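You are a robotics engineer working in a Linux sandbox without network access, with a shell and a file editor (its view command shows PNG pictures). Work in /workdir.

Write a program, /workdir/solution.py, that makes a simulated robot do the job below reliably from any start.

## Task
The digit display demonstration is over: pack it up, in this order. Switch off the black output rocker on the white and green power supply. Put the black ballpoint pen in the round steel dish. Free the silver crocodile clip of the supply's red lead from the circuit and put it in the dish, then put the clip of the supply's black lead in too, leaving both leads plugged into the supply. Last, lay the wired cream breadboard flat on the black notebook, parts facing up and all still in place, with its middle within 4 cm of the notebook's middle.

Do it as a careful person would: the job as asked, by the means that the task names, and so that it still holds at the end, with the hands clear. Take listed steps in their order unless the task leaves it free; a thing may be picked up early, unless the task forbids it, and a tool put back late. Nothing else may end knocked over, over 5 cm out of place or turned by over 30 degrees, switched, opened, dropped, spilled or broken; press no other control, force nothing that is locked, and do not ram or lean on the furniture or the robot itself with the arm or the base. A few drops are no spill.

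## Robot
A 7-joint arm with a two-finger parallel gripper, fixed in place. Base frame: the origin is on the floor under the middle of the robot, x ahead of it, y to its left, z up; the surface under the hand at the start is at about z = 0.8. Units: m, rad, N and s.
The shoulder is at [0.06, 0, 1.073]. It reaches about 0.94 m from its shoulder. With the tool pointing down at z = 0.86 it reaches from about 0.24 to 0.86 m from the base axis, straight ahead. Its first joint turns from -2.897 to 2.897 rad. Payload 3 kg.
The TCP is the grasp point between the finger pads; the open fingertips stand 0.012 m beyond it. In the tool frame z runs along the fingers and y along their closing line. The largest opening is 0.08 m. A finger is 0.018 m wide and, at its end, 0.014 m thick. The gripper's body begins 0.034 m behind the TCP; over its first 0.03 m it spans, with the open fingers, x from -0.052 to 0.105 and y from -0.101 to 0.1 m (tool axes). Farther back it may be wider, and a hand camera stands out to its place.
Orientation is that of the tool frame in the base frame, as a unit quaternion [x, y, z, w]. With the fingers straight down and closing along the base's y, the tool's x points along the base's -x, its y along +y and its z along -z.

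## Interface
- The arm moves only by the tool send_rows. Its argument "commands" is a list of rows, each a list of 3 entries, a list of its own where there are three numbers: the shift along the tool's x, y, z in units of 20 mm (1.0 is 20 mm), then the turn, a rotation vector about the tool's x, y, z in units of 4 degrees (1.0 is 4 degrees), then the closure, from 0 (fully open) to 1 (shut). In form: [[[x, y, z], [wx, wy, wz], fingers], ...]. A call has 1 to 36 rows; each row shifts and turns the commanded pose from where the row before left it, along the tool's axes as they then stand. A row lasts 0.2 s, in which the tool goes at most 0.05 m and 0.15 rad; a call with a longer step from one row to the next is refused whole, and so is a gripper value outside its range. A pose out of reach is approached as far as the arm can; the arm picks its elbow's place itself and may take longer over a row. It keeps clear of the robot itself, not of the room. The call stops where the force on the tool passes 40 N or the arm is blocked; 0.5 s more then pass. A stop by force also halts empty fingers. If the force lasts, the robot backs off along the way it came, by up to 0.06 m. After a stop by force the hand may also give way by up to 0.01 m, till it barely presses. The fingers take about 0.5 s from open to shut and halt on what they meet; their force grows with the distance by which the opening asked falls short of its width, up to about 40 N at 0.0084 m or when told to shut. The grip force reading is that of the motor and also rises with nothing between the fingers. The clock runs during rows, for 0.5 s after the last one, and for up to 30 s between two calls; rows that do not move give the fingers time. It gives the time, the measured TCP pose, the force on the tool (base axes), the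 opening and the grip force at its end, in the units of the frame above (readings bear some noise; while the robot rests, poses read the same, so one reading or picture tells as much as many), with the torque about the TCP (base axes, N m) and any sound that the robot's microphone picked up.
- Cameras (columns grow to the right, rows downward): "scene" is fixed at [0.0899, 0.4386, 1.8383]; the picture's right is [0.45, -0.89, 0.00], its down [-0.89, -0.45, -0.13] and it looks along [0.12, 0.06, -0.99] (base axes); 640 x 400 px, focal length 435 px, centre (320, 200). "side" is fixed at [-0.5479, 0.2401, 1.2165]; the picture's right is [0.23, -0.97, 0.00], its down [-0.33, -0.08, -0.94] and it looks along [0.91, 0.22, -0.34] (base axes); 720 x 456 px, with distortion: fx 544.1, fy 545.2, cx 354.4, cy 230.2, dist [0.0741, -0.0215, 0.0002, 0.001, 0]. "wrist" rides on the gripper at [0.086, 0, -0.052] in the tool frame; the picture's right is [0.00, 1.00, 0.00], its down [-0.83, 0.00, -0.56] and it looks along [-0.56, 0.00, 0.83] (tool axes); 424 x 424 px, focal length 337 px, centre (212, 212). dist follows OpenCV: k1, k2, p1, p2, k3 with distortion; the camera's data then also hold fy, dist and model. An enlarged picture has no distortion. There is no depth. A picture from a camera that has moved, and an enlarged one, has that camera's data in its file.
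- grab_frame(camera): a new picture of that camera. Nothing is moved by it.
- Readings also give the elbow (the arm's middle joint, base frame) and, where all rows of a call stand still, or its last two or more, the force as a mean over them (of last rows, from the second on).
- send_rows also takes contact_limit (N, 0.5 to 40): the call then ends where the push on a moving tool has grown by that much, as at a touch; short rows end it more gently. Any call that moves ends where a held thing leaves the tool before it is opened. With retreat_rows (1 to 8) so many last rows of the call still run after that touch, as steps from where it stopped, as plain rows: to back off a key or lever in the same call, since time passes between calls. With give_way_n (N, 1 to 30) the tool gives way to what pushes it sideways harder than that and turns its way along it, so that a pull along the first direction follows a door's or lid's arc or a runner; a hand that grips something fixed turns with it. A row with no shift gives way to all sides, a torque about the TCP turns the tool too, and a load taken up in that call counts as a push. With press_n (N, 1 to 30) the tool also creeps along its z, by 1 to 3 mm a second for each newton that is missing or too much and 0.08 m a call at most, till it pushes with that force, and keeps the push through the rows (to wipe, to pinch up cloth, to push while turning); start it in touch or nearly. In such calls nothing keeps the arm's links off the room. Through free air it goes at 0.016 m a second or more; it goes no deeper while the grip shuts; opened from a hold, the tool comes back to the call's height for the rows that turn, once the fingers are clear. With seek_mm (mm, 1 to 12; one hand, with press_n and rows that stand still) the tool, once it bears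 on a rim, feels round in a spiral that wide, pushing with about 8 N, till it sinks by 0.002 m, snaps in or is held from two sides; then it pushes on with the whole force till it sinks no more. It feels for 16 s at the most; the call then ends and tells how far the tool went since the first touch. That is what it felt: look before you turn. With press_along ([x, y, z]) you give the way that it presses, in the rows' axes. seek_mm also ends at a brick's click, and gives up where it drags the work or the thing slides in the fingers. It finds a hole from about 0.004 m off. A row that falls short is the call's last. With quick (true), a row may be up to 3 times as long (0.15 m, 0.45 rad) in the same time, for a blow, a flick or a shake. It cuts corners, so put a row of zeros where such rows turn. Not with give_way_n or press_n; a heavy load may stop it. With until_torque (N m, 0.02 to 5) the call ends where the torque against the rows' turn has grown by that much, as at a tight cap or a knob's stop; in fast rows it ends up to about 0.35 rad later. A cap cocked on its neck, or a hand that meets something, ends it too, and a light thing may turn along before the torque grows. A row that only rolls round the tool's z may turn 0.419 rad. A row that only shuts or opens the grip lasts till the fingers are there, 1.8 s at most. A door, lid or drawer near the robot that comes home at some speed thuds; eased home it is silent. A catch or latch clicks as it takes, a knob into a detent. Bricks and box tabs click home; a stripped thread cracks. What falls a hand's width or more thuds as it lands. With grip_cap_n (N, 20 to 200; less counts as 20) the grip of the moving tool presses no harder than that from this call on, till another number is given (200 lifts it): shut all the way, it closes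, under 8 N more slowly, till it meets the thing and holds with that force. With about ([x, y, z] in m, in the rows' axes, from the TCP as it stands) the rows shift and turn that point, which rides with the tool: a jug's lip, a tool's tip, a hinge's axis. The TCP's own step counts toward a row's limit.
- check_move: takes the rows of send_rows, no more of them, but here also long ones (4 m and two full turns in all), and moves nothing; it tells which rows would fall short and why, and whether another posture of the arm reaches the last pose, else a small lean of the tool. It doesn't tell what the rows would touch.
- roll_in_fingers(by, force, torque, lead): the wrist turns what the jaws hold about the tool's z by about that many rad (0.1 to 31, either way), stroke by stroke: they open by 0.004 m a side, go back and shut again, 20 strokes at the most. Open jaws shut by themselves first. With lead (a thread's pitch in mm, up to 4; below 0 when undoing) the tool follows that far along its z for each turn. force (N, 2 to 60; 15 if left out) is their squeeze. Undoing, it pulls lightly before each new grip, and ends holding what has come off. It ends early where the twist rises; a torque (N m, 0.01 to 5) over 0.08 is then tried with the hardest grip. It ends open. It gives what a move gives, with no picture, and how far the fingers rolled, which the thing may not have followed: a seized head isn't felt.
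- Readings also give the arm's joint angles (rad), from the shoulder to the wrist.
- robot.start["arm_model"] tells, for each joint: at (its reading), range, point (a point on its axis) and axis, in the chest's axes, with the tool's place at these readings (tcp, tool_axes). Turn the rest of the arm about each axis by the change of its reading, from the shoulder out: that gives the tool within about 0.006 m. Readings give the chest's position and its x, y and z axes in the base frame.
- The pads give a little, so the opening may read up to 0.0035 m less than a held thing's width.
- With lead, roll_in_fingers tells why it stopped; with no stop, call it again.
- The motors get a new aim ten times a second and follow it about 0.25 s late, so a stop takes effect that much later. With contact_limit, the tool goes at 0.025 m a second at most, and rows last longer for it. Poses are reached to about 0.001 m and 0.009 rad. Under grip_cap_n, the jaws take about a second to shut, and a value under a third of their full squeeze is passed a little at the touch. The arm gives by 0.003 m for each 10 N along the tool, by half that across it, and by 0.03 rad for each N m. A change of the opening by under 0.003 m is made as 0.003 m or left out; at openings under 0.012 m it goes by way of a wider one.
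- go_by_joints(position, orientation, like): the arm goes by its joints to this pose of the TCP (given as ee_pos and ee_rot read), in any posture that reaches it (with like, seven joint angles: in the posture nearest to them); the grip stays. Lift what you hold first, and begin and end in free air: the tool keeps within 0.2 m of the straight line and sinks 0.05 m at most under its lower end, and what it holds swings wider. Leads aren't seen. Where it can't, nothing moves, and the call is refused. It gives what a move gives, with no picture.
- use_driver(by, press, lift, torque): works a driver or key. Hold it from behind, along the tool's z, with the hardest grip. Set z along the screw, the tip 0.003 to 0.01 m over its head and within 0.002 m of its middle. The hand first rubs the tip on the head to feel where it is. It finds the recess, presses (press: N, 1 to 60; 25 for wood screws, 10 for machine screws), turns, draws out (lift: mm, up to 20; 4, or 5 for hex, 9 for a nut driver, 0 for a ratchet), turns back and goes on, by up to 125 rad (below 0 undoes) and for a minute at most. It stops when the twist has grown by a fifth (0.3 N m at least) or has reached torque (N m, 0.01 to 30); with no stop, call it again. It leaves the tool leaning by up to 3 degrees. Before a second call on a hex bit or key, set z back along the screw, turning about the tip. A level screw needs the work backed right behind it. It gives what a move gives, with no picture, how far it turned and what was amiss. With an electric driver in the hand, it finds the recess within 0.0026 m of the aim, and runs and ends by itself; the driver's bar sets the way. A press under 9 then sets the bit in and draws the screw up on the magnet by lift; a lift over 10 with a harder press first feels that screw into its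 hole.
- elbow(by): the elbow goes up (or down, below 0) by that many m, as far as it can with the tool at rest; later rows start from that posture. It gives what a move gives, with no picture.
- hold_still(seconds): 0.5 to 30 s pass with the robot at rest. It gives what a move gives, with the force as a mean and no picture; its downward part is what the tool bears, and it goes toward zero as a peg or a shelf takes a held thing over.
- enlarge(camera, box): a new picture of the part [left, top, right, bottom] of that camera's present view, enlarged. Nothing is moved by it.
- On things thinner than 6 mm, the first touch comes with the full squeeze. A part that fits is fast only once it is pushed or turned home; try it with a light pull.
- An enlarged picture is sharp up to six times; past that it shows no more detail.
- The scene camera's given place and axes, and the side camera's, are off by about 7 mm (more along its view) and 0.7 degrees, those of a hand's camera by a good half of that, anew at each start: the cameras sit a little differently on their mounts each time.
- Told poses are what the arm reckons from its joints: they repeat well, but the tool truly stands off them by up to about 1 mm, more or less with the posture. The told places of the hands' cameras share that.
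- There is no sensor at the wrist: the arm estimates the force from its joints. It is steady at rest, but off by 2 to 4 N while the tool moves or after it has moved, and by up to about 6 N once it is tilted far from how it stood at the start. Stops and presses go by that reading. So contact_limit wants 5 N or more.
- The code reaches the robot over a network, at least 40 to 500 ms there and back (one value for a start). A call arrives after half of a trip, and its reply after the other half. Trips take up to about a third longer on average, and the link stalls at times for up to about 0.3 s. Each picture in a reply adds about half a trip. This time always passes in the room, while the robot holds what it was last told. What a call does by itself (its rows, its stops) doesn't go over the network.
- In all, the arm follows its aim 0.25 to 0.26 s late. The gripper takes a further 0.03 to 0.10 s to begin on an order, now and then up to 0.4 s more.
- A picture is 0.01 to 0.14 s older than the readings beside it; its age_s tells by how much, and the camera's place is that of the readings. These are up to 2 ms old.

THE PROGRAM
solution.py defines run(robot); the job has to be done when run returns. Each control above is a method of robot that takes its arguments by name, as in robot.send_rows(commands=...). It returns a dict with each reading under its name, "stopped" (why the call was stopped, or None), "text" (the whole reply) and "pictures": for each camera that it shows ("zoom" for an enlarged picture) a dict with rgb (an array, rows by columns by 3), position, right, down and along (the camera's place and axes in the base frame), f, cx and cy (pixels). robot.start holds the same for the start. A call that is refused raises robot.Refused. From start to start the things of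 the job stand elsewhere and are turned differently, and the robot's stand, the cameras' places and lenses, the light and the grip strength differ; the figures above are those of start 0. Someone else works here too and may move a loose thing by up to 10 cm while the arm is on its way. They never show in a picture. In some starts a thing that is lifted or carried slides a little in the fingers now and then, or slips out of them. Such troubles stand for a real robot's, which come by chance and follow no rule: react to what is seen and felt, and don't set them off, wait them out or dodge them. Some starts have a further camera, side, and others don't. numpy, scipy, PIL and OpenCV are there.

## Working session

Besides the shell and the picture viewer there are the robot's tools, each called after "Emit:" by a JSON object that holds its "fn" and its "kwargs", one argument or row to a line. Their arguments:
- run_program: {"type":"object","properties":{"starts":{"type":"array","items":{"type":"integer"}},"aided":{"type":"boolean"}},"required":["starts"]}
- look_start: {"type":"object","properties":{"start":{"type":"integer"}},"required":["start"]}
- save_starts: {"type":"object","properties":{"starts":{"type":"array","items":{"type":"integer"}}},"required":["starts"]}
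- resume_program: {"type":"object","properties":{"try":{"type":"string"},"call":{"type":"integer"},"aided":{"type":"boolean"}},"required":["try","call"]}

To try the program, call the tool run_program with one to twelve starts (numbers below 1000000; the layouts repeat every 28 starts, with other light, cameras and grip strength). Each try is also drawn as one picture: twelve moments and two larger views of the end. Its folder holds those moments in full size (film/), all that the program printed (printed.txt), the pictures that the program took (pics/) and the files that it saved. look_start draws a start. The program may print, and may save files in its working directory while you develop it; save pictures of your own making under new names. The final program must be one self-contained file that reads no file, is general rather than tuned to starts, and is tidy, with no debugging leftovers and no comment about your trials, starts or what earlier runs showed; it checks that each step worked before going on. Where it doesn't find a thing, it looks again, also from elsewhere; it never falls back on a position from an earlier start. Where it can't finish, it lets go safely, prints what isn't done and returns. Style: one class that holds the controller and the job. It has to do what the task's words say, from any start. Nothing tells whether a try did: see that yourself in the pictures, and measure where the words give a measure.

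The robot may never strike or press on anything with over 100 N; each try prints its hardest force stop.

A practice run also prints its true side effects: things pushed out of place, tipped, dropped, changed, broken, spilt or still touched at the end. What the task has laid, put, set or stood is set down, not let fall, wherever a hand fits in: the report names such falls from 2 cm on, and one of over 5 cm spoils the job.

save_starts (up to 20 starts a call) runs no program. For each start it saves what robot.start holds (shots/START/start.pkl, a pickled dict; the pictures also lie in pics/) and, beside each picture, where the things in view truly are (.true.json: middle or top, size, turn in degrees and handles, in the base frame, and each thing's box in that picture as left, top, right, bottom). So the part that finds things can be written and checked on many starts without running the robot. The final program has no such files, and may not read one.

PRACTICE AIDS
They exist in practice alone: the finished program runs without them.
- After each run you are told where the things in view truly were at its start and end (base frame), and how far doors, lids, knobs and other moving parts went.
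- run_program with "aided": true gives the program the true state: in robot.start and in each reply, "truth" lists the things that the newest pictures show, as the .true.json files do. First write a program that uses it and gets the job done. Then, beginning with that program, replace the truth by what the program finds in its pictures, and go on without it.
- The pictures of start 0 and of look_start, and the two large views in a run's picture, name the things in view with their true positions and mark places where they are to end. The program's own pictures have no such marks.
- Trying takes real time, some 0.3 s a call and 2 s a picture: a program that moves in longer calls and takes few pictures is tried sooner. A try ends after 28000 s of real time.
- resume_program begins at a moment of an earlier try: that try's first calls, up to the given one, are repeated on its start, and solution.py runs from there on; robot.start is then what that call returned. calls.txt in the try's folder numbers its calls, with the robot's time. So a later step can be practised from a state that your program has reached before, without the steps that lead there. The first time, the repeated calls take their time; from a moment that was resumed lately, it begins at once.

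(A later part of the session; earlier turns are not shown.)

```bash
cd /workdir; cat > t1.py <<'E'
import pickle,json,numpy as np,glob
s=pickle.load(open('shots/0/start.pkl','rb'))
for k,v in s.items():
    if k=='pictures':
        for c,p in v.items(): print(c,{a:(b if a!='rgb' else b.shape) for a,b in p.items()})
    else: print(k,v)
for i in range(40):
    s=pickle.load(open(f'shots/{i}/start.pkl','rb'))
    T={}
    for f in glob.glob(f'shots/{i}/pics/*.true.json'):
        for t in json.load(open(f))['things']: T[t['name']]=t
    sc=[t['name'] for t in json.load(open(f'shots/{i}/pics/000_scene.true.json'))['things']]
    print(i,list(s['pictures']),s['ee_pos'],s['ee_rot'],s['pictures']['scene']['position'],s['pictures']['scene']['f'],s['pictures']['scene'].get('dist'),s['pictures']['wrist']['f'],s['pictures']['wrist'].get('dist'))
    for n,t in T.items():
        if 'calc' in n: continue
        print('    ',n,t['centre'],t.get('size'),t.get('yaw'),t.get('tilt'),t.get('axis'),t.get('now'),'' if n in sc else 'NOT IN SCENE')
E
python3 t1.py
```

```text
stopped None
text t: 0.0
ee_pos: [0.3654, 0.164, 1.0975]
ee_rot: [0.0, 1.0, -0.001, -0.001]
wrist_force: [0.0, 0.0, 0.0]
ft_torque: [0.0, 0.0, 0.0]
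width: 0.0802
finger_force: 0.0
joint angles: [0.473, -0.656, 0.017, 2.616, 0.012, 1.185, 0.482]
elbow: [-0.054, -0.0568, 1.3741]
chest position: [0.0, -0.0001, 1.0731]
chest axes: [[1.0, 0.0, 0.0], [0.0, 1.0, 0.0], [0.0, 0.0, 1.0]]
t 0.0
ee_pos [0.3654, 0.164, 1.0975]
ee_rot [0.0, 1.0, -0.001, -0.001]
wrist_force [0.0, 0.0, 0.0]
ft_torque [0.0, 0.0, 0.0]
width 0.0802
finger_force 0.0
joint angles [0.473, -0.656, 0.017, 2.616, 0.012, 1.185, 0.482]
elbow [-0.054, -0.0568, 1.3741]
chest position [0.0, -0.0001, 1.0731]
chest axes [[1.0, 0.0, 0.0], [0.0, 1.0, 0.0], [0.0, 0.0, 1.0]]
scene {'position': array([0.0899, 0.4386, 1.8383]), 'right': array([ 0.45 , -0.893,  0.   ]), 'down': array([-0.8855, -0.4462, -0.1294]), 'along': array([ 0.1156,  0.0582, -0.9916]), 'f': 434.6, 'cx': 320.0, 'cy': 200.0, 'age_s': 0.025, 'rgb': (400, 640, 3)}
wrist {'position': array([0.28  , 0.1637, 1.1506]), 'right': array([-6.e-04,  1.e+00, -9.e-04]), 'down': array([0.828 , 0.001 , 0.5608]), 'along': array([ 5.608e-01, -4.000e-04, -8.280e-01]), 'f': 336.7, 'cx': 212.0, 'cy': 212.0, 'age_s': 0.039, 'rgb': (424, 424, 3)}
side {'position': array([-0.5479,  0.2401,  1.2165]), 'right': array([ 0.2316, -0.9728,  0.    ]), 'down': array([-0.3343, -0.0796, -0.9391]), 'along': array([ 0.9136,  0.2175, -0.3436]), 'f': 544.1, 'cx': 354.4, 'cy': 230.2, 'fy': 545.2, 'dist': array([ 0.0741, -0.0215,  0.0002,  0.001 ,  0.    ]), 'model': 'radial', 'age_s': 0.046, 'rgb': (456, 720, 3)}
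arm_model {'at': [0.47264, -0.65624, 0.01798, 2.61555, 0.01152, 1.18473, 0.48206], 'range': [[-2.86234, 2.86234], [-1.72788, 1.72788], [-2.86234, 2.86234], [0.10472, 3.03687], [-2.86234, 2.86234], [-0.57596, 3.12414], [-3.64774, 2.07694]], 'point': [[0.06, 0.0, 0.0], [0.06, 0.0, 0.0], [-0.1117, -0.0878, 0.2504], [-0.0542, -0.0567, 0.3007], [0.2879, 0.1235, 0.2316], [0.2879, 0.1235, 0.2316], [0.3657, 0.1642, 0.1244]], 'axis': [[0.0, 0.0, 1.0], [-0.4552, 0.8904, 0.0], [-0.5433, -0.2778, 0.7923], [-0.4678, 0.8838, -0.0109], [0.8199, 0.4293, -0.3788], [-0.464, 0.8858, -0.0003], [-0.0019, -0.0014, -1.0]], 'slides': [False, False, False, False, False, False, False], 'tcp': [0.3655, 0.1641, 0.0244], 'tool_axes': [[-1.0, -0.0005, 0.0019], [-0.0005, 1.0, -0.0014], [-0.0019, -0.0014, -1.0]]}
0 ['scene', 'wrist', 'side'] [0.3654, 0.164, 1.0975] [0.0, 1.0, -0.001, -0.001] [0.0899 0.4386 1.8383] 434.6 None 336.7 None
     supply output switch [0.342, 0.781, 0.87] None None None [-0.71, 0.71, 0.0] 10.0 
     ballpoint pen [0.418, 0.441, 0.811] [0.128, 0.013, 0.015] -122.0 108 None None 
     steel parts dish [0.021, 0.486, 0.821] [0.15, 0.146, 0.042] 160.0 0 None None 
     red lead alligator clip [0.364, 0.467, 0.803] [0.011, 0.073, 0.007] -59.0 0 None None 
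     black lead alligator clip [0.252, 0.715, 0.803] [0.011, 0.073, 0.007] -10.0 0 None None 
     wired breadboard [0.483, 0.504, 0.804] [0.233, 0.109, 0.008] -45.0 0 None None 
     notebook [0.364, 0.218, 0.806] [0.155, 0.21, 0.013] -123.0 0 None None 
1 ['scene', 'wrist', 'side'] [0.4072, 0.2504, 1.1412] [0.0, 1.0, 0.0, 0.0] [0.7038 0.4009 1.8034] 435.0 None 336.7 None
     supply output switch [0.59, 0.533, 0.87] None None None [-0.71, 0.71, 0.0] 10.0 
     ballpoint pen [0.666, 0.194, 0.811] [0.128, 0.013, 0.015] -122.0 108 None None 
     steel parts dish [0.41, 0.17, 0.821] [0.15, 0.146, 0.042] 157.0 0 None None 
     red lead alligator clip [0.612, 0.219, 0.803] [0.011, 0.073, 0.007] -59.0 0 None None 
     black lead alligator clip [0.381, 0.449, 0.804] [0.011, 0.073, 0.007] -24.0 2 None None 
     wired breadboard [0.73, 0.256, 0.804] [0.233, 0.109, 0.008] -45.0 0 None None 
     notebook [0.62, -0.103, 0.806] [0.155, 0.21, 0.013] 64.0 0 None None 
     bench lamp head [0.682, 0.47, 1.201] None None None [-0.71, 0.71, 0.0] -0.0 
     red supply lead [0.476, 0.388, 0.814] None None None None None 
     black supply lead [0.455, 0.438, 0.817] None None None None None 
     black lead clip jaw [0.395, 0.466, 0.804] None None None [-0.03, 0.02, -1.0] -2.2 
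     red lead clip jaw [0.633, 0.225, 0.804] None None None [0.0, 0.0, -1.0] 0.0 
     supply wire [0.653, 0.241, 0.807] [0.008, 0.031, 0.011] -45.0 0 None None 
     pen click button [0.629, 0.136, 0.804] None None None [0.52, 0.85, 0.1] -0.0 
     black supply lead plug [0.545, 0.564, 0.874] [0.01, 0.021, 0.043] -45.0 0 None None 
     ten-way switch block [0.691, 0.257, 0.81] [0.027, 0.009, 0.01] -45.0 0 None None 
2 ['scene', 'wrist', 'side'] [0.3793, 0.3048, 1.1583] [0.0, 1.0, 0.0, 0.0] [0.7661 0.4478 1.7723] 427.8 None 336.7 None
     supply output switch [0.625, 0.569, 0.87] None None None [-0.71, 0.71, 0.0] 10.0 
     ballpoint pen [0.701, 0.229, 0.811] [0.128, 0.013, 0.015] -122.0 108 None None 
     steel parts dish [0.371, 0.206, 0.821] [0.15, 0.146, 0.042] -20.0 0 None None 
     red lead alligator clip [0.647, 0.255, 0.803] [0.011, 0.073, 0.007] -59.0 0 None None 
     black lead alligator clip [0.447, 0.534, 0.806] [0.011, 0.073, 0.007] -86.0 5 None None 
     wired breadboard [0.766, 0.292, 0.804] [0.233, 0.109, 0.008] -45.0 0 None None 
     notebook [0.682, -0.086, 0.806] [0.155, 0.21, 0.013] 130.0 0 None None 
     red supply lead [0.511, 0.423, 0.813] None None None None None 
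     bench lamp head [0.717, 0.505, 1.201] None None None [-0.71, 0.71, 0.0] -0.0 
     black supply lead [0.464, 0.535, 0.836] None None None None None 
     black lead clip jaw [0.469, 0.53, 0.807] None None None [0.07, 0.04, -1.0] -2.2 
3 ['scene', 'wrist', 'side'] [0.0576, 0.3833, 1.1464] [0.002, 1.0, 0.0, -0.001] [0.5566 0.4039 1.8841] 392.3 None 336.7 None
     supply output switch [0.09, 0.794, 0.87] None None None [-1.0, 0.0, 0.0] 10.0 
     ballpoint pen [0.384, 0.608, 0.811] [0.128, 0.013, 0.015] -77.0 108 None None 
     steel parts dish [-0.007, 0.367, 0.821] [0.15, 0.146, 0.042] -83.0 0 None None 
     red lead alligator clip [0.327, 0.588, 0.803] [0.011, 0.073, 0.007] -14.0 0 None None 
     black lead alligator clip [0.201, 0.59, 0.803] [0.011, 0.073, 0.007] 33.0 0 None None 
     wired breadboard [0.385, 0.698, 0.804] [0.233, 0.109, 0.008] 0.0 0 None None 
     notebook [0.651, 0.382, 0.806] [0.155, 0.21, 0.013] -175.0 0 None None 
     red supply lead [0.112, 0.611, 0.814] None None None None None 
     black supply lead [0.128, 0.633, 0.814] None None None None None 
     black lead clip jaw [0.194, 0.611, 0.804] None None None [0.0, 0.0, -1.0] -2.2 
4 ['scene', 'wrist', 'side'] [0.3945, 0.1132, 1.1225] [0.0, 1.0, 0.0, 0.0] [0.8086 0.1865 1.8266] 418.4 None 336.7 None
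     supply output switch [0.555, 0.569, 0.87] None None None [-0.71, 0.71, 0.0] 10.0 
     ballpoint pen [0.63, 0.229, 0.811] [0.128, 0.013, 0.015] -122.0 108 None None 
     steel parts dish [0.293, 0.267, 0.821] [0.15, 0.146, 0.042] 18.0 0 None None 
     red lead alligator clip [0.576, 0.255, 0.803] [0.011, 0.073, 0.007] -59.0 0 None None 
     black lead alligator clip [0.427, 0.514, 0.806] [0.011, 0.073, 0.007] -146.0 4 None None 
     wired breadboard [0.695, 0.292, 0.804] [0.233, 0.109, 0.008] -45.0 0 None None 
     notebook [0.67, -0.112, 0.806] [0.155, 0.21, 0.013] -135.0 0 None None 
     pen click button [0.593, 0.171, 0.804] None None None [0.52, 0.85, 0.1] -0.0 
     red lead clip jaw [0.597, 0.261, 0.804] None None None [0.0, 0.0, -1.0] 0.0 
     red supply lead [0.441, 0.425, 0.813] None None None None None 
     ten-way switch block [0.656, 0.293, 0.81] [0.027, 0.009, 0.01] -45.0 0 None None 
5 ['scene', 'wrist', 'side'] [0.2049, 0.4081, 1.1446] [0.0, 1.0, 0.0, 0.0] [0.5395 0.5449 1.7986] 500.2 None 336.7 None
     supply output switch [0.04, 0.844, 0.87] None None None [-1.0, 0.0, 0.0] 10.0 
     ballpoint pen [0.334, 0.658, 0.811] [0.128, 0.013, 0.015] -77.0 108 None None 
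     steel parts dish [0.141, 0.401, 0.821] [0.15, 0.146, 0.042] 5.0 0 None None 
     red lead alligator clip [0.277, 0.638, 0.803] [0.011, 0.073, 0.007] -14.0 0 None None 
     black lead alligator clip [0.092, 0.656, 0.806] [0.011, 0.073, 0.007] 128.0 1 None None 
     wired breadboard [0.335, 0.748, 0.804] [0.233, 0.109, 0.008] 0.0 0 None None 
     notebook [0.365, 0.386, 0.806] [0.155, 0.21, 0.013] -70.0 0 None None 
     pen click button [0.349, 0.591, 0.804] None None None [-0.23, 0.97, 0.1] -0.0 
     red lead clip jaw [0.288, 0.657, 0.804] None None None [0.0, 0.0, -1.0] 0.0 
     red supply lead [0.062, 0.661, 0.814] None None None None None 
     supply wire [0.292, 0.682, 0.807] [0.008, 0.031, 0.011] 0.0 0 None None 
6 ['scene', 'wrist', 'side'] [0.3952, 0.2811, 1.1036] [0.0, 1.0, 0.0, 0.0] [0.1894 0.4173 1.8612] 468.2 None 336.7 None
     supply output switch [0.14, 0.844, 0.87] None None None [-1.0, 0.0, 0.0] 10.0 
     ballpoint pen [0.434, 0.658, 0.811] [0.128, 0.013, 0.015] -77.0 108 None None 
     steel parts dish [0.044, 0.446, 0.821] [0.15, 0.146, 0.042] -41.0 0 None None 
     red lead alligator clip [0.377, 0.638, 0.803] [0.011, 0.073, 0.007] -14.0 0 None None 
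     black lead alligator clip [0.263, 0.67, 0.803] [0.011, 0.073, 0.007] 11.0 0 None None 
     wired breadboard [0.435, 0.748, 0.804] [0.233, 0.109, 0.008] 0.0 0 None None 
     notebook [0.476, 0.434, 0.806] [0.155, 0.21, 0.013] -72.0 0 None None 
     pen click button [0.449, 0.591, 0.804] None None None [-0.23, 0.97, 0.1] -0.0 
7 ['scene', 'wrist', 'side'] [0.3571, 0.1568, 1.1205] [0.0, 1.0, 0.0, 0.0] [0.4566 0.344  1.8885] 331.5 None 336.7 None
     supply output switch [0.14, 0.794, 0.87] None None None [-1.0, 0.0, 0.0] 10.0 
     ballpoint pen [0.434, 0.608, 0.811] [0.128, 0.013, 0.015] -77.0 108 None None 
     steel parts dish [0.289, 0.399, 0.821] [0.15, 0.146, 0.042] -152.0 0 None None 
     red lead alligator clip [0.377, 0.588, 0.803] [0.011, 0.073, 0.007] -14.0 0 None None 
     black lead alligator clip [0.125, 0.677, 0.804] [0.011, 0.073, 0.007] -63.0 1 None None 
     wired breadboard [0.435, 0.698, 0.804] [0.233, 0.109, 0.008] 0.0 0 None None 
     notebook [0.712, 0.345, 0.806] [0.155, 0.21, 0.013] 37.0 0 None None 
8 ['scene', 'wrist', 'side'] [0.2783, 0.3385, 1.1719] [0.0, 1.0, 0.0, 0.0] [0.355  0.5713 1.8606] 424.9 None 336.7 None
     supply output switch [0.19, 0.794, 0.87] None None None [-1.0, 0.0, 0.0] 10.0 
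     ballpoint pen [0.484, 0.608, 0.811] [0.128, 0.013, 0.015] -77.0 108 None None 
     steel parts dish [0.203, 0.423, 0.821] [0.15, 0.146, 0.042] 0.0 0 None None 
     red lead alligator clip [0.427, 0.588, 0.803] [0.011, 0.073, 0.007] -14.0 0 None None 
     black lead alligator clip [0.151, 0.678, 0.804] [0.011, 0.073, 0.007] -1.0 0 None None 
     wired breadboard [0.485, 0.698, 0.804] [0.233, 0.109, 0.008] 0.0 0 None None 
     notebook [0.552, 0.357, 0.806] [0.155, 0.21, 0.013] -12.0 0 None None 
9 ['scene', 'wrist', 'side'] [-0.0365, 0.3892, 1.1187] [0.0, 1.0, -0.001, 0.001] [0.5422 0.6726 1.8463] 386.0 None 336.7 None
     supply output switch [0.04, 0.794, 0.87] None None None [-1.0, 0.0, 0.0] 10.0 
     ballpoint pen [0.334, 0.608, 0.811] [0.128, 0.013, 0.015] -77.0 108 None None 
     steel parts dish [0.082, 0.349, 0.821] [0.15, 0.146, 0.042] -7.0 0 None None 
     red lead alligator clip [0.277, 0.588, 0.803] [0.011, 0.073, 0.007] -14.0 0 None None 
     black lead alligator clip [0.077, 0.724, 0.804] [0.011, 0.073, 0.007] -118.0 1 None None 
     wired breadboard [0.335, 0.698, 0.804] [0.233, 0.109, 0.008] 0.0 0 None None 
     notebook [0.601, 0.372, 0.806] [0.155, 0.21, 0.013] -136.0 0 None None 
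     red supply lead [0.062, 0.611, 0.814] None None None None None 
     black supply lead [0.038, 0.709, 0.815] None None None None None 
10 ['scene', 'wrist', 'side'] [0.4751, -0.0295, 1.1026] [-0.001, 1.0, 0.0, 0.0] [0.4644 0.3929 1.8249] 432.7 None 336.7 None
     supply output switch [0.625, 0.569, 0.87] None None None [-0.71, 0.71, 0.0] 10.0 
     ballpoint pen [0.701, 0.229, 0.811] [0.128, 0.013, 0.015] -122.0 108 None None 
     steel parts dish [0.333, 0.347, 0.821] [0.15, 0.146, 0.042] 126.0 0 None None 
     red lead alligator clip [0.647, 0.255, 0.803] [0.011, 0.073, 0.007] -59.0 0 None None 
     black lead alligator clip [0.509, 0.536, 0.805] [0.011, 0.073, 0.007] -66.0 7 None None 
     wired breadboard [0.765, 0.292, 0.804] [0.233, 0.109, 0.008] -45.0 0 None None 
     notebook [0.592, -0.013, 0.806] [0.155, 0.21, 0.013] -169.0 0 None None 
     pen click button [0.664, 0.171, 0.804] None None None [0.52, 0.85, 0.1] -0.0 
11 ['scene', 'wrist', 'side'] [0.249, -0.3656, 1.1526] [0.0, 1.0, 0.0, 0.0] [ 0.6092 -0.4846  1.7886] 463.5 None 336.7 None
     supply output switch [0.744, 0.01, 0.87] None None None [0.0, 1.0, 0.0] 10.0 
     ballpoint pen [0.558, -0.284, 0.811] [0.128, 0.013, 0.015] -167.0 108 None None 
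     steel parts dish [0.341, -0.174, 0.821] [0.15, 0.146, 0.042] -75.0 0 None None 
     red lead alligator clip [0.538, -0.227, 0.803] [0.011, 0.073, 0.007] -104.0 0 None None 
     black lead alligator clip [0.563, -0.091, 0.804] [0.011, 0.073, 0.007] 126.0 1 None None 
     wired breadboard [0.648, -0.285, 0.804] [0.233, 0.109, 0.008] -90.0 0 None None 
     notebook [0.289, -0.406, 0.806] [0.155, 0.21, 0.013] -110.0 0 None None 
     pen click button [0.491, -0.299, 0.804] None None None [0.97, 0.23, 0.1] -0.0 
12 ['scene', 'wrist', 'side'] [0.1621, 0.3475, 1.0661] [0.0, 1.0, 0.0, 0.0] [0.4238 0.1437 1.8693] 399.4 None 336.7 None
     supply output switch [0.625, 0.569, 0.87] None None None [-0.71, 0.71, 0.0] 10.0 
     ballpoint pen [0.701, 0.229, 0.811] [0.128, 0.013, 0.015] -122.0 108 None None 
     steel parts dish [0.29, 0.348, 0.821] [0.15, 0.146, 0.042] 59.0 0 None None 
     red lead alligator clip [0.647, 0.255, 0.803] [0.011, 0.073, 0.007] -59.0 0 None None 
     black lead alligator clip [0.537, 0.434, 0.804] [0.011, 0.073, 0.007] 77.0 1 None None 
     wired breadboard [0.765, 0.292, 0.804] [0.233, 0.109, 0.008] -45.0 0 None None 
     notebook [0.463, 0.171, 0.806] [0.155, 0.21, 0.013] 144.0 0 None None 
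     red supply lead [0.511, 0.424, 0.814] None None None None None 
     pliers [0.259, 0.701, 0.808] [0.173, 0.04, 0.016] 35.0 1 None None 
13 ['scene', 'wrist', 'side'] [0.0302, 0.432, 1.1369] [0.0, 1.0, 0.001, 0.0] [0.0591 0.4943 1.8368] 549.5 None 336.7 None
     supply output switch [0.14, 0.794, 0.87] None None None [-1.0, 0.0, 0.0] 10.0 
     ballpoint pen [0.434, 0.608, 0.811] [0.128, 0.013, 0.015] -77.0 108 None None 
     steel parts dish [0.205, 0.34, 0.821] [0.15, 0.146, 0.042] -2.0 0 None None 
     red lead alligator clip [0.377, 0.588, 0.803] [0.011, 0.073, 0.007] -14.0 0 None None 
     black lead alligator clip [0.288, 0.585, 0.804] [0.011, 0.073, 0.007] -80.0 1 None None 
     wired breadboard [0.435, 0.698, 0.804] [0.233, 0.109, 0.008] 0.0 0 None None 
     notebook [0.378, 0.365, 0.806] [0.155, 0.21, 0.013] -3.0 0 None None 
     red supply lead [0.162, 0.611, 0.814] None None None None None 
< truncated lines 172-321 >
...233, 0.109, 0.008] -45.0 0 None None 
     notebook [0.525, 0.056, 0.806] [0.155, 0.21, 0.013] 49.0 0 None None 
27 ['scene', 'wrist', 'side'] [-0.0054, 0.4854, 1.1593] [0.001, 1.0, 0.001, 0.0] [0.4689 0.442  1.8117] 498.6 None 336.7 None
     supply output switch [-0.01, 0.794, 0.87] None None None [-1.0, 0.0, 0.0] 10.0 
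     ballpoint pen [0.284, 0.608, 0.811] [0.128, 0.013, 0.015] -77.0 108 None None 
     steel parts dish [0.064, 0.352, 0.821] [0.15, 0.146, 0.042] -78.0 0 None None 
     red lead alligator clip [0.227, 0.588, 0.803] [0.011, 0.073, 0.007] -14.0 0 None None 
     black lead alligator clip [0.054, 0.656, 0.804] [0.011, 0.073, 0.007] -88.0 0 None None 
     wired breadboard [0.285, 0.698, 0.804] [0.233, 0.109, 0.008] 0.0 0 None None 
     notebook [0.384, 0.329, 0.806] [0.155, 0.21, 0.013] 0.0 0 None None 
     bench lamp head [0.1, 0.814, 1.201] None None None [-1.0, 0.0, 0.0] -0.0 
     red supply lead [0.012, 0.611, 0.814] None None None None None 
     black supply lead [-0.017, 0.682, 0.815] None None None None None 
     black lead clip jaw [0.076, 0.651, 0.804] None None None [0.0, 0.0, -1.0] -2.2 
     black supply lead plug [-0.063, 0.784, 0.874] [0.01, 0.021, 0.043] 0.0 0 None None 
     red supply lead plug [-0.097, 0.784, 0.874] [0.01, 0.021, 0.043] 0.0 0 None None 
     supply mains switch [-0.148, 0.794, 0.87] None None None [-1.0, 0.0, 0.0] 10.0 
     red lead clip jaw [0.238, 0.607, 0.804] None None None [0.0, 0.0, -1.0] 0.0 
28 ['scene', 'wrist', 'side'] [0.006, 0.417, 1.1374] [-0.001, 1.0, 0.0, 0.0] [0.3428 0.3903 1.8535] 512.4 None 336.7 None
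     supply output switch [0.342, 0.781, 0.87] None None None [-0.71, 0.71, 0.0] 10.0 
     ballpoint pen [0.418, 0.441, 0.811] [0.128, 0.013, 0.015] -122.0 108 None None 
     steel parts dish [0.021, 0.486, 0.821] [0.15, 0.146, 0.042] 160.0 0 None None 
     red lead alligator clip [0.364, 0.467, 0.803] [0.011, 0.073, 0.007] -59.0 0 None None 
     black lead alligator clip [0.251, 0.715, 0.803] [0.011, 0.073, 0.007] -10.0 0 None None 
     wired breadboard [0.482, 0.504, 0.804] [0.233, 0.109, 0.008] -45.0 0 None None 
     notebook [0.364, 0.219, 0.806] [0.155, 0.21, 0.013] -123.0 0 None None 
     red supply lead [0.228, 0.636, 0.814] None None None None None 
29 ['scene', 'wrist', 'side'] [0.4135, -0.0629, 1.0894] [0.0, 1.0, 0.0, 0.0] [0.618  0.4053 1.8186] 505.1 None 336.7 None
     supply output switch [0.59, 0.534, 0.87] None None None [-0.71, 0.71, 0.0] 10.0 
     ballpoint pen [0.666, 0.194, 0.811] [0.128, 0.013, 0.015] -122.0 108 None None 
     steel parts dish [0.41, 0.17, 0.821] [0.15, 0.146, 0.042] 157.0 0 None None 
     red lead alligator clip [0.611, 0.22, 0.803] [0.011, 0.073, 0.007] -59.0 0 None None 
     black lead alligator clip [0.381, 0.449, 0.804] [0.011, 0.073, 0.007] -24.0 2 None None 
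     wired breadboard [0.73, 0.257, 0.804] [0.233, 0.109, 0.008] -45.0 0 None None 
     notebook [0.62, -0.102, 0.806] [0.155, 0.21, 0.013] 64.0 0 None None 
     pen click button [0.629, 0.136, 0.804] None None None [0.52, 0.85, 0.1] -0.0 
30 ['scene', 'wrist', 'side'] [0.3728, 0.1162, 1.0768] [-0.001, 1.0, 0.0, 0.0] [0.882  0.2106 1.7493] 394.1 None 336.7 None
     supply output switch [0.625, 0.569, 0.87] None None None [-0.71, 0.71, 0.0] 10.0 
     ballpoint pen [0.701, 0.229, 0.811] [0.128, 0.013, 0.015] -122.0 108 None None 
     steel parts dish [0.37, 0.207, 0.821] [0.15, 0.146, 0.042] -20.0 0 None None 
     red lead alligator clip [0.647, 0.255, 0.803] [0.011, 0.073, 0.007] -59.0 0 None None 
     black lead alligator clip [0.45, 0.533, 0.806] [0.011, 0.073, 0.007] -86.0 6 None None 
     wired breadboard [0.765, 0.292, 0.804] [0.233, 0.109, 0.008] -45.0 0 None None 
     notebook [0.682, -0.085, 0.806] [0.155, 0.21, 0.013] 130.0 0 None None 
     red lead clip jaw [0.668, 0.261, 0.804] None None None [0.0, 0.0, -1.0] 0.0 
     red supply lead [0.511, 0.424, 0.813] None None None None None 
31 ['scene', 'wrist', 'side'] [0.3125, 0.3712, 1.153] [0.0, 1.0, 0.0, 0.0] [0.337  0.5814 1.9107] 488.5 None 336.7 None
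     supply output switch [0.09, 0.794, 0.87] None None None [-1.0, 0.0, 0.0] 10.0 
     ballpoint pen [0.384, 0.608, 0.811] [0.128, 0.013, 0.015] -77.0 108 None None 
     steel parts dish [-0.007, 0.367, 0.821] [0.15, 0.146, 0.042] -83.0 0 None None 
     red lead alligator clip [0.327, 0.588, 0.803] [0.011, 0.073, 0.007] -14.0 0 None None 
     black lead alligator clip [0.201, 0.59, 0.803] [0.011, 0.073, 0.007] 33.0 0 None None 
     wired breadboard [0.385, 0.698, 0.804] [0.233, 0.109, 0.008] 0.0 0 None None 
     notebook [0.651, 0.382, 0.806] [0.155, 0.21, 0.013] -175.0 0 None None 
     pen click button [0.399, 0.541, 0.804] None None None [-0.23, 0.97, 0.1] -0.0 
     red lead clip jaw [0.338, 0.607, 0.804] None None None [0.0, 0.0, -1.0] 0.0 
32 ['scene', 'wrist', 'side'] [0.3541, 0.3067, 1.1205] [0.001, 1.0, 0.0, 0.0] [0.6276 0.1377 1.8683] 431.2 None 336.7 None
     supply output switch [0.555, 0.569, 0.87] None None None [-0.71, 0.71, 0.0] 10.0 
     ballpoint pen [0.63, 0.229, 0.811] [0.128, 0.013, 0.015] -122.0 108 None None 
     steel parts dish [0.293, 0.267, 0.821] [0.15, 0.146, 0.042] 18.0 0 None None 
     red lead alligator clip [0.576, 0.255, 0.803] [0.011, 0.073, 0.007] -59.0 0 None None 
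     black lead alligator clip [0.427, 0.512, 0.806] [0.011, 0.073, 0.007] -144.0 5 None None 
     wired breadboard [0.695, 0.292, 0.804] [0.233, 0.109, 0.008] -45.0 0 None None 
     notebook [0.67, -0.112, 0.806] [0.155, 0.21, 0.013] -135.0 0 None None 
     red supply lead [0.441, 0.425, 0.813] None None None None None 
     bench lamp head [0.646, 0.505, 1.201] None None None [-0.71, 0.71, 0.0] -0.0 
     black lead clip jaw [0.435, 0.492, 0.805] None None None [-0.08, 0.02, -1.0] -2.2 
     black supply lead [0.448, 0.535, 0.819] None None None None None 
     red lead clip jaw [0.597, 0.261, 0.804] None None None [0.0, 0.0, -1.0] 0.0 
     black supply lead plug [0.51, 0.599, 0.874] [0.01, 0.021, 0.043] -45.0 0 None None 
     red supply lead plug [0.486, 0.623, 0.874] [0.01, 0.021, 0.043] -45.0 0 None None 
     ten-way switch block [0.656, 0.293, 0.81] [0.027, 0.009, 0.01] -45.0 0 None None 
     current limit selector [0.555, 0.62, 0.873] None None None [0.0, 0.0, -1.0] 80.0 
33 ['scene', 'wrist', 'side'] [0.2897, 0.479, 1.1201] [0.0, 1.0, 0.0, 0.0] [0.2275 0.8152 1.8002] 532.2 None 336.7 None
     supply output switch [0.04, 0.844, 0.87] None None None [-1.0, 0.0, 0.0] 10.0 
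     ballpoint pen [0.334, 0.658, 0.811] [0.128, 0.013, 0.015] -77.0 108 None None 
     steel parts dish [0.141, 0.401, 0.821] [0.15, 0.146, 0.042] 5.0 0 None None 
     red lead alligator clip [0.277, 0.638, 0.803] [0.011, 0.073, 0.007] -14.0 0 None None 
     black lead alligator clip [0.092, 0.656, 0.806] [0.011, 0.073, 0.007] 128.0 1 None None 
     wired breadboard [0.335, 0.748, 0.804] [0.233, 0.109, 0.008] 0.0 0 None None 
     notebook [0.365, 0.386, 0.806] [0.155, 0.21, 0.013] -70.0 0 None None 
     pen click button [0.349, 0.591, 0.804] None None None [-0.23, 0.97, 0.1] -0.0 
     red lead clip jaw [0.288, 0.657, 0.804] None None None [0.0, 0.0, -1.0] 0.0 
     supply wire [0.292, 0.682, 0.807] [0.008, 0.031, 0.011] 0.0 0 None None 
     large unused loop jumper [0.363, 0.701, 0.813] [0.006, 0.015, 0.018] 0.0 0 None None 
     ten-way switch block [0.307, 0.72, 0.81] [0.027, 0.009, 0.01] 0.0 0 None None 
     bit eight jumper [0.333, 0.746, 0.817] [0.047, 0.031, 0.026] 0.0 0 None None 
     bit four jumper [0.329, 0.748, 0.816] [0.034, 0.036, 0.024] 0.0 0 None None 
     tall unused rail jumper [0.358, 0.741, 0.813] [0.004, 0.016, 0.02] 0.0 0 None None 
     bit two jumper [0.329, 0.748, 0.813] [0.028, 0.034, 0.018] 0.0 0 None None 
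34 ['scene', 'wrist', 'side'] [-0.0168, 0.4334, 1.0672] [0.0, 1.0, 0.0, -0.001] [0.5122 0.474  1.8359] 475.9 None 336.7 None
     supply output switch [0.14, 0.844, 0.87] None None None [-1.0, 0.0, 0.0] 10.0 
     ballpoint pen [0.434, 0.658, 0.811] [0.128, 0.013, 0.015] -77.0 108 None None 
     steel parts dish [0.044, 0.446, 0.821] [0.15, 0.146, 0.042] -41.0 0 None None 
     red lead alligator clip [0.377, 0.638, 0.803] [0.011, 0.073, 0.007] -14.0 0 None None 
     black lead alligator clip [0.263, 0.67, 0.803] [0.011, 0.073, 0.007] 11.0 0 None None 
     wired breadboard [0.435, 0.748, 0.804] [0.233, 0.109, 0.008] 0.0 0 None None 
     notebook [0.476, 0.434, 0.806] [0.155, 0.21, 0.013] -72.0 0 None None 
     red supply lead [0.162, 0.661, 0.814] None None None None None 
     pliers [-0.212, 0.68, 0.808] [0.173, 0.04, 0.016] 80.0 1 None None 
     black supply lead [0.177, 0.682, 0.814] None None None None None 
35 ['scene', 'wrist', 'side'] [-0.1208, 0.4939, 1.162] [0.0, 1.0, 0.0, 0.0] [0.2187 0.6665 1.9161] 366.7 None 336.7 None
     supply output switch [0.14, 0.794, 0.87] None None None [-1.0, 0.0, 0.0] 10.0 
     ballpoint pen [0.434, 0.608, 0.811] [0.128, 0.013, 0.015] -77.0 108 None None 
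     steel parts dish [0.289, 0.399, 0.821] [0.15, 0.146, 0.042] -152.0 0 None None 
     red lead alligator clip [0.377, 0.588, 0.803] [0.011, 0.073, 0.007] -14.0 0 None None 
     black lead alligator clip [0.125, 0.677, 0.804] [0.011, 0.073, 0.007] -63.0 1 None None 
     wired breadboard [0.435, 0.698, 0.804] [0.233, 0.109, 0.008] 0.0 0 None None 
     notebook [0.712, 0.345, 0.806] [0.155, 0.21, 0.013] 37.0 0 None None 
     pliers [-0.212, 0.63, 0.808] [0.173, 0.04, 0.016] 80.0 1 None None 
     supply mains switch [0.002, 0.794, 0.87] None None None [-1.0, 0.0, 0.0] 10.0 
     red supply lead plug [0.053, 0.784, 0.874] [0.01, 0.021, 0.043] 0.0 0 None None 
36 ['scene', 'wrist', 'side'] [0.1639, 0.5226, 1.1248] [0.0, 1.0, -0.001, 0.0] [0.6017 0.4574 1.8253] 465.3 None 336.7 None
     supply output switch [0.19, 0.794, 0.87] None None None [-1.0, 0.0, 0.0] 10.0 
     ballpoint pen [0.484, 0.608, 0.811] [0.128, 0.013, 0.015] -77.0 108 None None 
     steel parts dish [0.203, 0.423, 0.821] [0.15, 0.146, 0.042] 0.0 0 None None 
     red lead alligator clip [0.427, 0.588, 0.803] [0.011, 0.073, 0.007] -14.0 0 None None 
     black lead alligator clip [0.151, 0.678, 0.804] [0.011, 0.073, 0.007] -1.0 0 None None 
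     wired breadboard [0.485, 0.698, 0.804] [0.233, 0.109, 0.008] 0.0 0 None None 
     notebook [0.552, 0.357, 0.806] [0.155, 0.21, 0.013] -12.0 0 None None 
     red supply lead [0.212, 0.611, 0.814] None None None None None 
     black supply lead [0.142, 0.63, 0.815] None None None None None 
     bench lamp head [0.3, 0.814, 1.201] None None None [-1.0, 0.0, 0.0] -0.0 
     black supply lead plug [0.137, 0.784, 0.874] [0.01, 0.021, 0.043] 0.0 0 None None 
     red supply lead plug [0.103, 0.784, 0.874] [0.01, 0.021, 0.043] 0.0 0 None None 
     black lead clip jaw [0.157, 0.699, 0.804] None None None [0.0, 0.0, -1.0] -2.2 
     supply mains switch [0.052, 0.794, 0.87] None None None [-1.0, 0.0, 0.0] 10.0 
     current limit selector [0.154, 0.831, 0.873] None None None [0.0, 0.0, -1.0] 80.0 
     voltage selector [0.086, 0.831, 0.873] None None None [0.0, 0.0, -1.0] 80.0 
37 ['scene', 'wrist', 'side'] [0.1288, 0.4694, 1.172] [0.0, 1.0, 0.0, 0.0] [0.4024 0.5917 1.8834] 418.5 None 336.7 None
     supply output switch [0.04, 0.794, 0.87] None None None [-1.0, 0.0, 0.0] 10.0 
     ballpoint pen [0.334, 0.608, 0.811] [0.128, 0.013, 0.015] -77.0 108 None None 
     steel parts dish [0.082, 0.349, 0.821] [0.15, 0.146, 0.042] -7.0 0 None None 
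     red lead alligator clip [0.277, 0.588, 0.803] [0.011, 0.073, 0.007] -14.0 0 None None 
     black lead alligator clip [0.077, 0.724, 0.804] [0.011, 0.073, 0.007] -118.0 1 None None 
     wired breadboard [0.335, 0.698, 0.804] [0.233, 0.109, 0.008] 0.0 0 None None 
     notebook [0.601, 0.372, 0.806] [0.155, 0.21, 0.013] -136.0 0 None None 
     bench lamp head [0.15, 0.814, 1.201] None None None [-1.0, 0.0, 0.0] -0.0 
     red supply lead [0.062, 0.611, 0.814] None None None None None 
     red lead clip jaw [0.288, 0.607, 0.804] None None None [0.0, 0.0, -1.0] 0.0 
     black supply lead [0.038, 0.709, 0.815] None None None None None 
     black lead clip jaw [0.093, 0.709, 0.804] None None None [0.02, 0.02, -1.0] -2.2 
     ten-way switch block [0.307, 0.67, 0.81] [0.027, 0.009, 0.01] 0.0 0 None None 
38 ['scene', 'wrist', 'side'] [0.2311, 0.4735, 1.1319] [0.0, 1.0, -0.001, 0.0] [ 0.6001 -0.0067  1.8332] 397.8 None 336.7 None
     supply output switch [0.625, 0.569, 0.87] None None None [-0.71, 0.71, 0.0] 10.0 
     ballpoint pen [0.701, 0.229, 0.811] [0.128, 0.013, 0.015] -122.0 108 None None 
     steel parts dish [0.333, 0.347, 0.821] [0.15, 0.146, 0.042] 126.0 0 None None 
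     red lead alligator clip [0.647, 0.255, 0.803] [0.011, 0.073, 0.007] -59.0 0 None None 
     black lead alligator clip [0.509, 0.536, 0.805] [0.011, 0.073, 0.007] -66.0 7 None None 
     wired breadboard [0.766, 0.292, 0.804] [0.233, 0.109, 0.008] -45.0 0 None None 
     notebook [0.592, -0.013, 0.806] [0.155, 0.21, 0.013] -169.0 0 None None 
     pliers [0.26, 0.701, 0.808] [0.173, 0.04, 0.016] 35.0 1 None None 
     black supply lead [0.474, 0.496, 0.816] None None None None None 
     red supply lead [0.511, 0.423, 0.814] None None None None None 
     supply mains switch [0.528, 0.666, 0.87] None None None [-0.71, 0.71, 0.0] 10.0 
     red supply lead plug [0.557, 0.623, 0.874] [0.01, 0.021, 0.043] -45.0 0 None None 
     black lead clip jaw [0.53, 0.54, 0.804] None None None [-0.08, 0.09, -0.99] -2.2 
39 ['scene', 'wrist', 'side'] [0.4517, 0.0571, 1.167] [0.0, 1.0, 0.0, 0.0] [ 0.0875 -0.2875  1.7988] 352.4 None 336.7 None
     supply output switch [0.744, 0.01, 0.87] None None None [0.0, 1.0, 0.0] 10.0 
     ballpoint pen [0.558, -0.284, 0.811] [0.128, 0.013, 0.015] -167.0 108 None None 
     steel parts dish [0.341, -0.174, 0.821] [0.15, 0.146, 0.042] -75.0 0 None None 
     red lead alligator clip [0.538, -0.227, 0.803] [0.011, 0.073, 0.007] -104.0 0 None None 
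     black lead alligator clip [0.563, -0.091, 0.804] [0.011, 0.073, 0.007] 126.0 1 None None 
     wired breadboard [0.648, -0.285, 0.804] [0.233, 0.109, 0.008] -90.0 0 None None 
     notebook [0.289, -0.406, 0.806] [0.155, 0.21, 0.013] -110.0 0 None None 
     bench lamp head [0.764, -0.1, 1.201] None None None [0.0, 1.0, 0.0] -0.0 
     red supply lead [0.561, -0.012, 0.814] None None None None None 
     black supply lead [0.603, -0.02, 0.815] None None None None None 
     black supply lead plug [0.734, 0.063, 0.874] [0.01, 0.021, 0.043] -90.0 0 None None 
     black lead clip jaw [0.543, -0.099, 0.804] None None None [0.01, -0.02, -1.0] -2.2 
     red supply lead plug [0.734, 0.097, 0.874] [0.01, 0.021, 0.043] -90.0 0 None None 
     supply mains switch [0.744, 0.148, 0.87] None None None [0.0, 1.0, 0.0] 10.0 
     current limit selector [0.781, 0.046, 0.873] None None None [0.0, 0.0, -1.0] 80.0 
     voltage selector [0.781, 0.114, 0.873] None None None [0.0, 0.0, -1.0] 80.0 
```

```bash
cd /workdir; cat > t2.py <<'E'
import pickle,json,numpy as np,glob,cv2
ALL={}
for i in range(28):
    T={}
    for j in (i,i+28):
      for f in glob.glob(f'shots/{j}/pics/*.true.json'):
        for t in json.load(open(f))['things']: T[t['name']]=t
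    b=T['wired breadboard']; a=np.radians(b['yaw']); R=np.array([[np.cos(a),np.sin(a)],[-np.sin(a),np.cos(a)]]); c=np.array(b['centre'][:2])
    L=lambda p:(R@(np.array(p[:2])-c)).round(3)
    print(i,'yaw',b['yaw'],'bb',c,'base',L([0,0]),*[f"{k} {L(T[n]['centre'])} {(T[n]['yaw']-b['yaw']+180)%360-180:.0f}" for k,n in (('dish','steel parts dish'),('blk','black lead alligator clip'),('nb','notebook'))],T['black lead alligator clip']['tilt'])
    for n,t in T.items():
        ALL.setdefault(n,[]).append((list(L(t['centre']))+[t['centre'][2]],t))
for n,v in ALL.items():
    P=np.array([p for p,_ in v]); t=v[0][1]
    print(n,len(v),P.mean(0).round(4),P.std(0).round(4),{k:t[k] for k in t if k in('size','foot_top_z','now','shut_open','tilt')})
ims=[pickle.load(open(f'shots/{i}/start.pkl','rb'))['pictures']['scene']['rgb'] for i in range(24)]
for k in range(4):
    cv2.imwrite(f'/tmp/m{k}.png',np.vstack([np.hstack(ims[k*6+r*2:k*6+r*2+2]) for r in range(3)])[...,::-1])
E
python3 t2.py
```

```text
0 yaw -45.0 bb [0.482 0.504] base [ 0.016 -0.697] dish [-0.313 -0.339] -155 blk [-0.313 -0.014] 35 nb [ 0.118 -0.285] -78 0
1 yaw -45.0 bb [0.73  0.257] base [-0.334 -0.698] dish [-0.165 -0.288] -158 blk [-0.383 -0.111] 21 nb [ 0.176 -0.332] 109 2
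2 yaw -45.0 bb [0.765 0.292] base [-0.334 -0.747] dish [-0.219 -0.339] 25 blk [-0.393 -0.052] -41 nb [ 0.208 -0.325] 175 6
3 yaw 0.0 bb [0.385 0.698] base [-0.385 -0.698] dish [-0.392 -0.331] -83 blk [-0.184 -0.108] 33 nb [ 0.266 -0.316] -175 0
4 yaw -45.0 bb [0.695 0.292] base [-0.285 -0.698] dish [-0.267 -0.302] 63 blk [-0.345 -0.034] -99 nb [ 0.268 -0.303] -90 5
5 yaw 0.0 bb [0.335 0.748] base [-0.335 -0.748] dish [-0.194 -0.347] 5 blk [-0.243 -0.092] 128 nb [ 0.03  -0.362] -70 1
6 yaw 0.0 bb [0.435 0.748] base [-0.435 -0.748] dish [-0.391 -0.302] -41 blk [-0.172 -0.078] 11 nb [ 0.041 -0.314] -72 0
7 yaw 0.0 bb [0.435 0.698] base [-0.435 -0.698] dish [-0.146 -0.299] -152 blk [-0.31  -0.021] -63 nb [ 0.277 -0.353] 37 1
8 yaw 0.0 bb [0.485 0.698] base [-0.485 -0.698] dish [-0.282 -0.275] 0 blk [-0.334 -0.02 ] -1 nb [ 0.067 -0.341] -12 0
9 yaw 0.0 bb [0.335 0.698] base [-0.335 -0.698] dish [-0.253 -0.349] -7 blk [-0.258  0.026] -118 nb [ 0.266 -0.326] -136 1
10 yaw -45.0 bb [0.766 0.292] base [-0.335 -0.748] dish [-0.345 -0.267] 171 blk [-0.354 -0.009] -21 nb [ 0.093 -0.339] -124 7
11 yaw -90.0 bb [ 0.648 -0.285] base [-0.285 -0.648] dish [-0.111 -0.307] 15 blk [-0.194 -0.085] -144 nb [ 0.121 -0.359] -20 1
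12 yaw -45.0 bb [0.765 0.292] base [-0.334 -0.747] dish [-0.375 -0.296] 104 blk [-0.262 -0.061] 122 nb [-0.128 -0.299] -171 1
13 yaw 0.0 bb [0.435 0.698] base [-0.435 -0.698] dish [-0.23  -0.358] -2 blk [-0.147 -0.113] -80 nb [-0.057 -0.333] -3 1
14 yaw 0.0 bb [0.385 0.748] base [-0.385 -0.748] dish [-0.29  -0.335] -105 blk [-0.354 -0.025] 140 nb [ 0.254 -0.323] -9 2
15 yaw 0.0 bb [0.385 0.798] base [-0.385 -0.798] dish [-0.348 -0.313] 145 blk [-0.255  0.   ] -73 nb [ 0.007 -0.355] -160 1
16 yaw 0.0 bb [0.385 0.748] base [-0.385 -0.748] dish [-0.327 -0.3  ] 4 blk [-0.14  -0.141] 4 nb [ 0.201 -0.37 ] 71 3
17 yaw 0.0 bb [0.335 0.748] base [-0.335 -0.748] dish [-0.341 -0.3  ] 75 blk [-0.287 -0.031] -156 nb [ 0.157 -0.332] 170 1
18 yaw 0.0 bb [0.435 0.698] base [-0.435 -0.698] dish [-0.28  -0.348] -174 blk [-0.235 -0.028] 84 nb [ 0.09  -0.344] 22 1
19 yaw 0.0 bb [0.385 0.698] base [-0.385 -0.698] dish [-0.149 -0.303] -92 blk [-0.043 -0.187] 104 nb [ 0.249 -0.332] 8 3
20 yaw 0.0 bb [0.385 0.798] base [-0.385 -0.798] dish [-0.071 -0.323] -11 blk [-0.314 -0.035] -6 nb [ 0.174 -0.312] -111 2
21 yaw 0.0 bb [0.335 0.698] base [-0.335 -0.698] dish [-0.083 -0.283] 23 blk [-0.167  0.002] -169 nb [ 0.158 -0.356] -67 1
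22 yaw 0.0 bb [0.385 0.698] base [-0.385 -0.698] dish [-0.275 -0.332] -82 blk [-0.298 -0.142] -6 nb [ 0.004 -0.348] -154 2
23 yaw 0.0 bb [0.335 0.698] base [-0.335 -0.698] dish [-0.316 -0.269] 3 blk [-0.344 -0.036] 160 nb [ 0.162 -0.32 ] -90 1
24 yaw 0.0 bb [0.435 0.698] base [-0.435 -0.698] dish [-0.276 -0.323] -26 blk [-0.259 -0.173] 2 nb [ 0.239 -0.312] -95 3
25 yaw -45.0 bb [0.801 0.327] base [-0.335 -0.798] dish [-0.385 -0.305] -21 blk [-0.164 -0.106] -103 nb [ 0.093 -0.334] -131 1
26 yaw -45.0 bb [0.801 0.327] base [-0.335 -0.798] dish [-0.305 -0.298] -129 blk [-0.359  0.018] -132 nb [-0.004 -0.387] 94 1
27 yaw 0.0 bb [0.285 0.698] base [-0.285 -0.698] dish [-0.221 -0.346] -78 blk [-0.231 -0.042] -88 nb [ 0.099 -0.369] 0 0
supply output switch 28 [-0.295   0.0963  0.87  ] [0.0002 0.0004 0.    ] {'now': 10.0, 'shut_open': [-10.0, 10.0]}
ballpoint pen 28 [-0.001  -0.0901  0.811 ] [0.     0.0003 0.    ] {'size': [0.128, 0.013, 0.015], 'tilt': 108, 'foot_top_z': [0.796, 0.825]}
steel parts dish 28 [-0.2625 -0.3135  0.821 ] [0.091  0.0254 0.    ] {'size': [0.15, 0.146, 0.042], 'tilt': 0, 'foot_top_z': [0.8, 0.842]}
red lead alligator clip 28 [-0.0579 -0.11    0.803 ] [0.0003 0.     0.    ] {'size': [0.011, 0.073, 0.007], 'tilt': 0, 'foot_top_z': [0.8, 0.807]}
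black lead alligator clip 28 [-0.2622 -0.0606  0.8042] [0.085  0.0561 0.0008] {'size': [0.011, 0.073, 0.007], 'tilt': 0, 'foot_top_z': [0.8, 0.807]}
wired breadboard 28 [0.    0.    0.804] [0. 0. 0.] {'size': [0.233, 0.109, 0.008], 'tilt': 0, 'foot_top_z': [0.8, 0.808]}
notebook 28 [ 0.1296 -0.335   0.806 ] [0.106  0.0232 0.    ] {'size': [0.155, 0.21, 0.013], 'tilt': 0, 'foot_top_z': [0.8, 0.813]}
calculator clear key 3 [ 0.2053 -0.1567  0.816 ] [0.0005 0.0005 0.    ] {'now': -0.0, 'shut_open': [0.0, 0.002]}
calculator zero key 3 [ 0.2283 -0.1563  0.816 ] [0.0005 0.0005 0.    ] {'now': -0.0, 'shut_open': [0.0, 0.002]}
calculator equals key 2 [ 0.2515 -0.1565  0.816 ] [0.0005 0.0005 0.    ] {'now': -0.0, 'shut_open': [0.0, 0.002]}
calculator one key 2 [ 0.2055 -0.1335  0.816 ] [0.0005 0.0005 0.    ] {'now': -0.0, 'shut_open': [0.0, 0.002]}
calculator two key 1 [ 0.229 -0.133  0.816] [0. 0. 0.] {'now': -0.0, 'shut_open': [0.0, 0.002]}
calculator plus key 1 [ 0.275 -0.156  0.816] [0. 0. 0.] {'now': -0.0, 'shut_open': [0.0, 0.002]}
calculator three key 1 [ 0.252 -0.133  0.816] [0. 0. 0.] {'now': -0.0, 'shut_open': [0.0, 0.002]}
calculator four key 1 [ 0.206 -0.111  0.816] [0. 0. 0.] {'now': -0.0, 'shut_open': [0.0, 0.002]}
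calculator minus key 1 [ 0.275 -0.134  0.816] [0. 0. 0.] {'now': -0.0, 'shut_open': [0.0, 0.002]}
red supply lead 22 [-0.2731 -0.0869  0.8139] [0.0004 0.0005 0.0003] {}
bench lamp head 12 [-0.185   0.1162  1.201 ] [0.     0.0004 0.    ] {'now': -0.0, 'shut_open': [0.0, 45.0]}
black supply lead 17 [-0.2955 -0.0392  0.8172] [0.0475 0.0303 0.0052] {}
black lead clip jaw 12 [-0.2724 -0.0594  0.8043] [0.0765 0.0497 0.0009] {'now': -2.2, 'shut_open': [0.0, 21.0]}
red lead clip jaw 9 [-0.0469 -0.091   0.804 ] [0.0003 0.     0.    ] {'now': 0.0, 'shut_open': [0.0, 21.0]}
supply wire 4 [-0.043 -0.066  0.807] [0. 0. 0.] {'size': [0.008, 0.031, 0.011], 'tilt': 0, 'foot_top_z': [0.801, 0.813]}
pen click button 9 [ 0.0138 -0.1572  0.804 ] [0.0004 0.0004 0.    ] {'now': -0.0, 'shut_open': [0.0, 0.006]}
black supply lead plug 9 [-0.3481  0.0861  0.874 ] [0.0003 0.0003 0.    ] {'size': [0.01, 0.021, 0.043], 'tilt': 0, 'foot_top_z': [0.852, 0.895]}
ten-way switch block 5 [-0.028  -0.0278  0.81  ] [0.     0.0004 0.    ] {'size': [0.027, 0.009, 0.01], 'tilt': 0, 'foot_top_z': [0.805, 0.815]}
red supply lead plug 10 [-0.3821  0.0861  0.874 ] [0.0003 0.0003 0.    ] {'size': [0.01, 0.021, 0.043], 'tilt': 0, 'foot_top_z': [0.852, 0.895]}
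current limit selector 4 [-0.331  0.133  0.873] [0. 0. 0.] {'now': 80.0, 'shut_open': [0.0, 120.0]}
large unused loop jumper 1 [ 0.028 -0.047  0.813] [0. 0. 0.] {'size': [0.006, 0.015, 0.018], 'tilt': 0, 'foot_top_z': [0.803, 0.822]}
bit eight jumper 2 [-0.002 -0.002  0.817] [0. 0. 0.] {'size': [0.047, 0.031, 0.026], 'tilt': 0, 'foot_top_z': [0.803, 0.83]}
bit four jumper 2 [-0.006  0.     0.816] [0. 0. 0.] {'size': [0.034, 0.036, 0.024], 'tilt': 0, 'foot_top_z': [0.803, 0.828]}
tall unused rail jumper 1 [ 0.023 -0.007  0.813] [0. 0. 0.] {'size': [0.004, 0.016, 0.02], 'tilt': 0, 'foot_top_z': [0.803, 0.823]}
bit two jumper 1 [-0.006  0.     0.813] [0. 0. 0.] {'size': [0.028, 0.034, 0.018], 'tilt': 0, 'foot_top_z': [0.803, 0.822]}
pliers 5 [-0.647  -0.0684  0.808 ] [0.     0.0005 0.    ] {'size': [0.173, 0.04, 0.016], 'tilt': 1, 'foot_top_z': [0.798, 0.817]}
supply mains switch 7 [-0.433   0.0961  0.87  ] [0.     0.0003 0.    ] {'now': 10.0, 'shut_open': [-10.0, 10.0]}
voltage selector 3 [-0.399  0.133  0.873] [0. 0. 0.] {'now': 80.0, 'shut_open': [0.0, 160.0]}
bench power supply 1 [-0.365  0.142  0.834] [0. 0. 0.] {'size': [0.19, 0.14, 0.068], 'tilt': 0, 'foot_top_z': [0.8, 0.868]}
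ground wire 1 [-0.047 -0.01   0.808] [0. 0. 0.] {'size': [0.016, 0.015, 0.012], 'tilt': 0, 'foot_top_z': [0.801, 0.814]}
```

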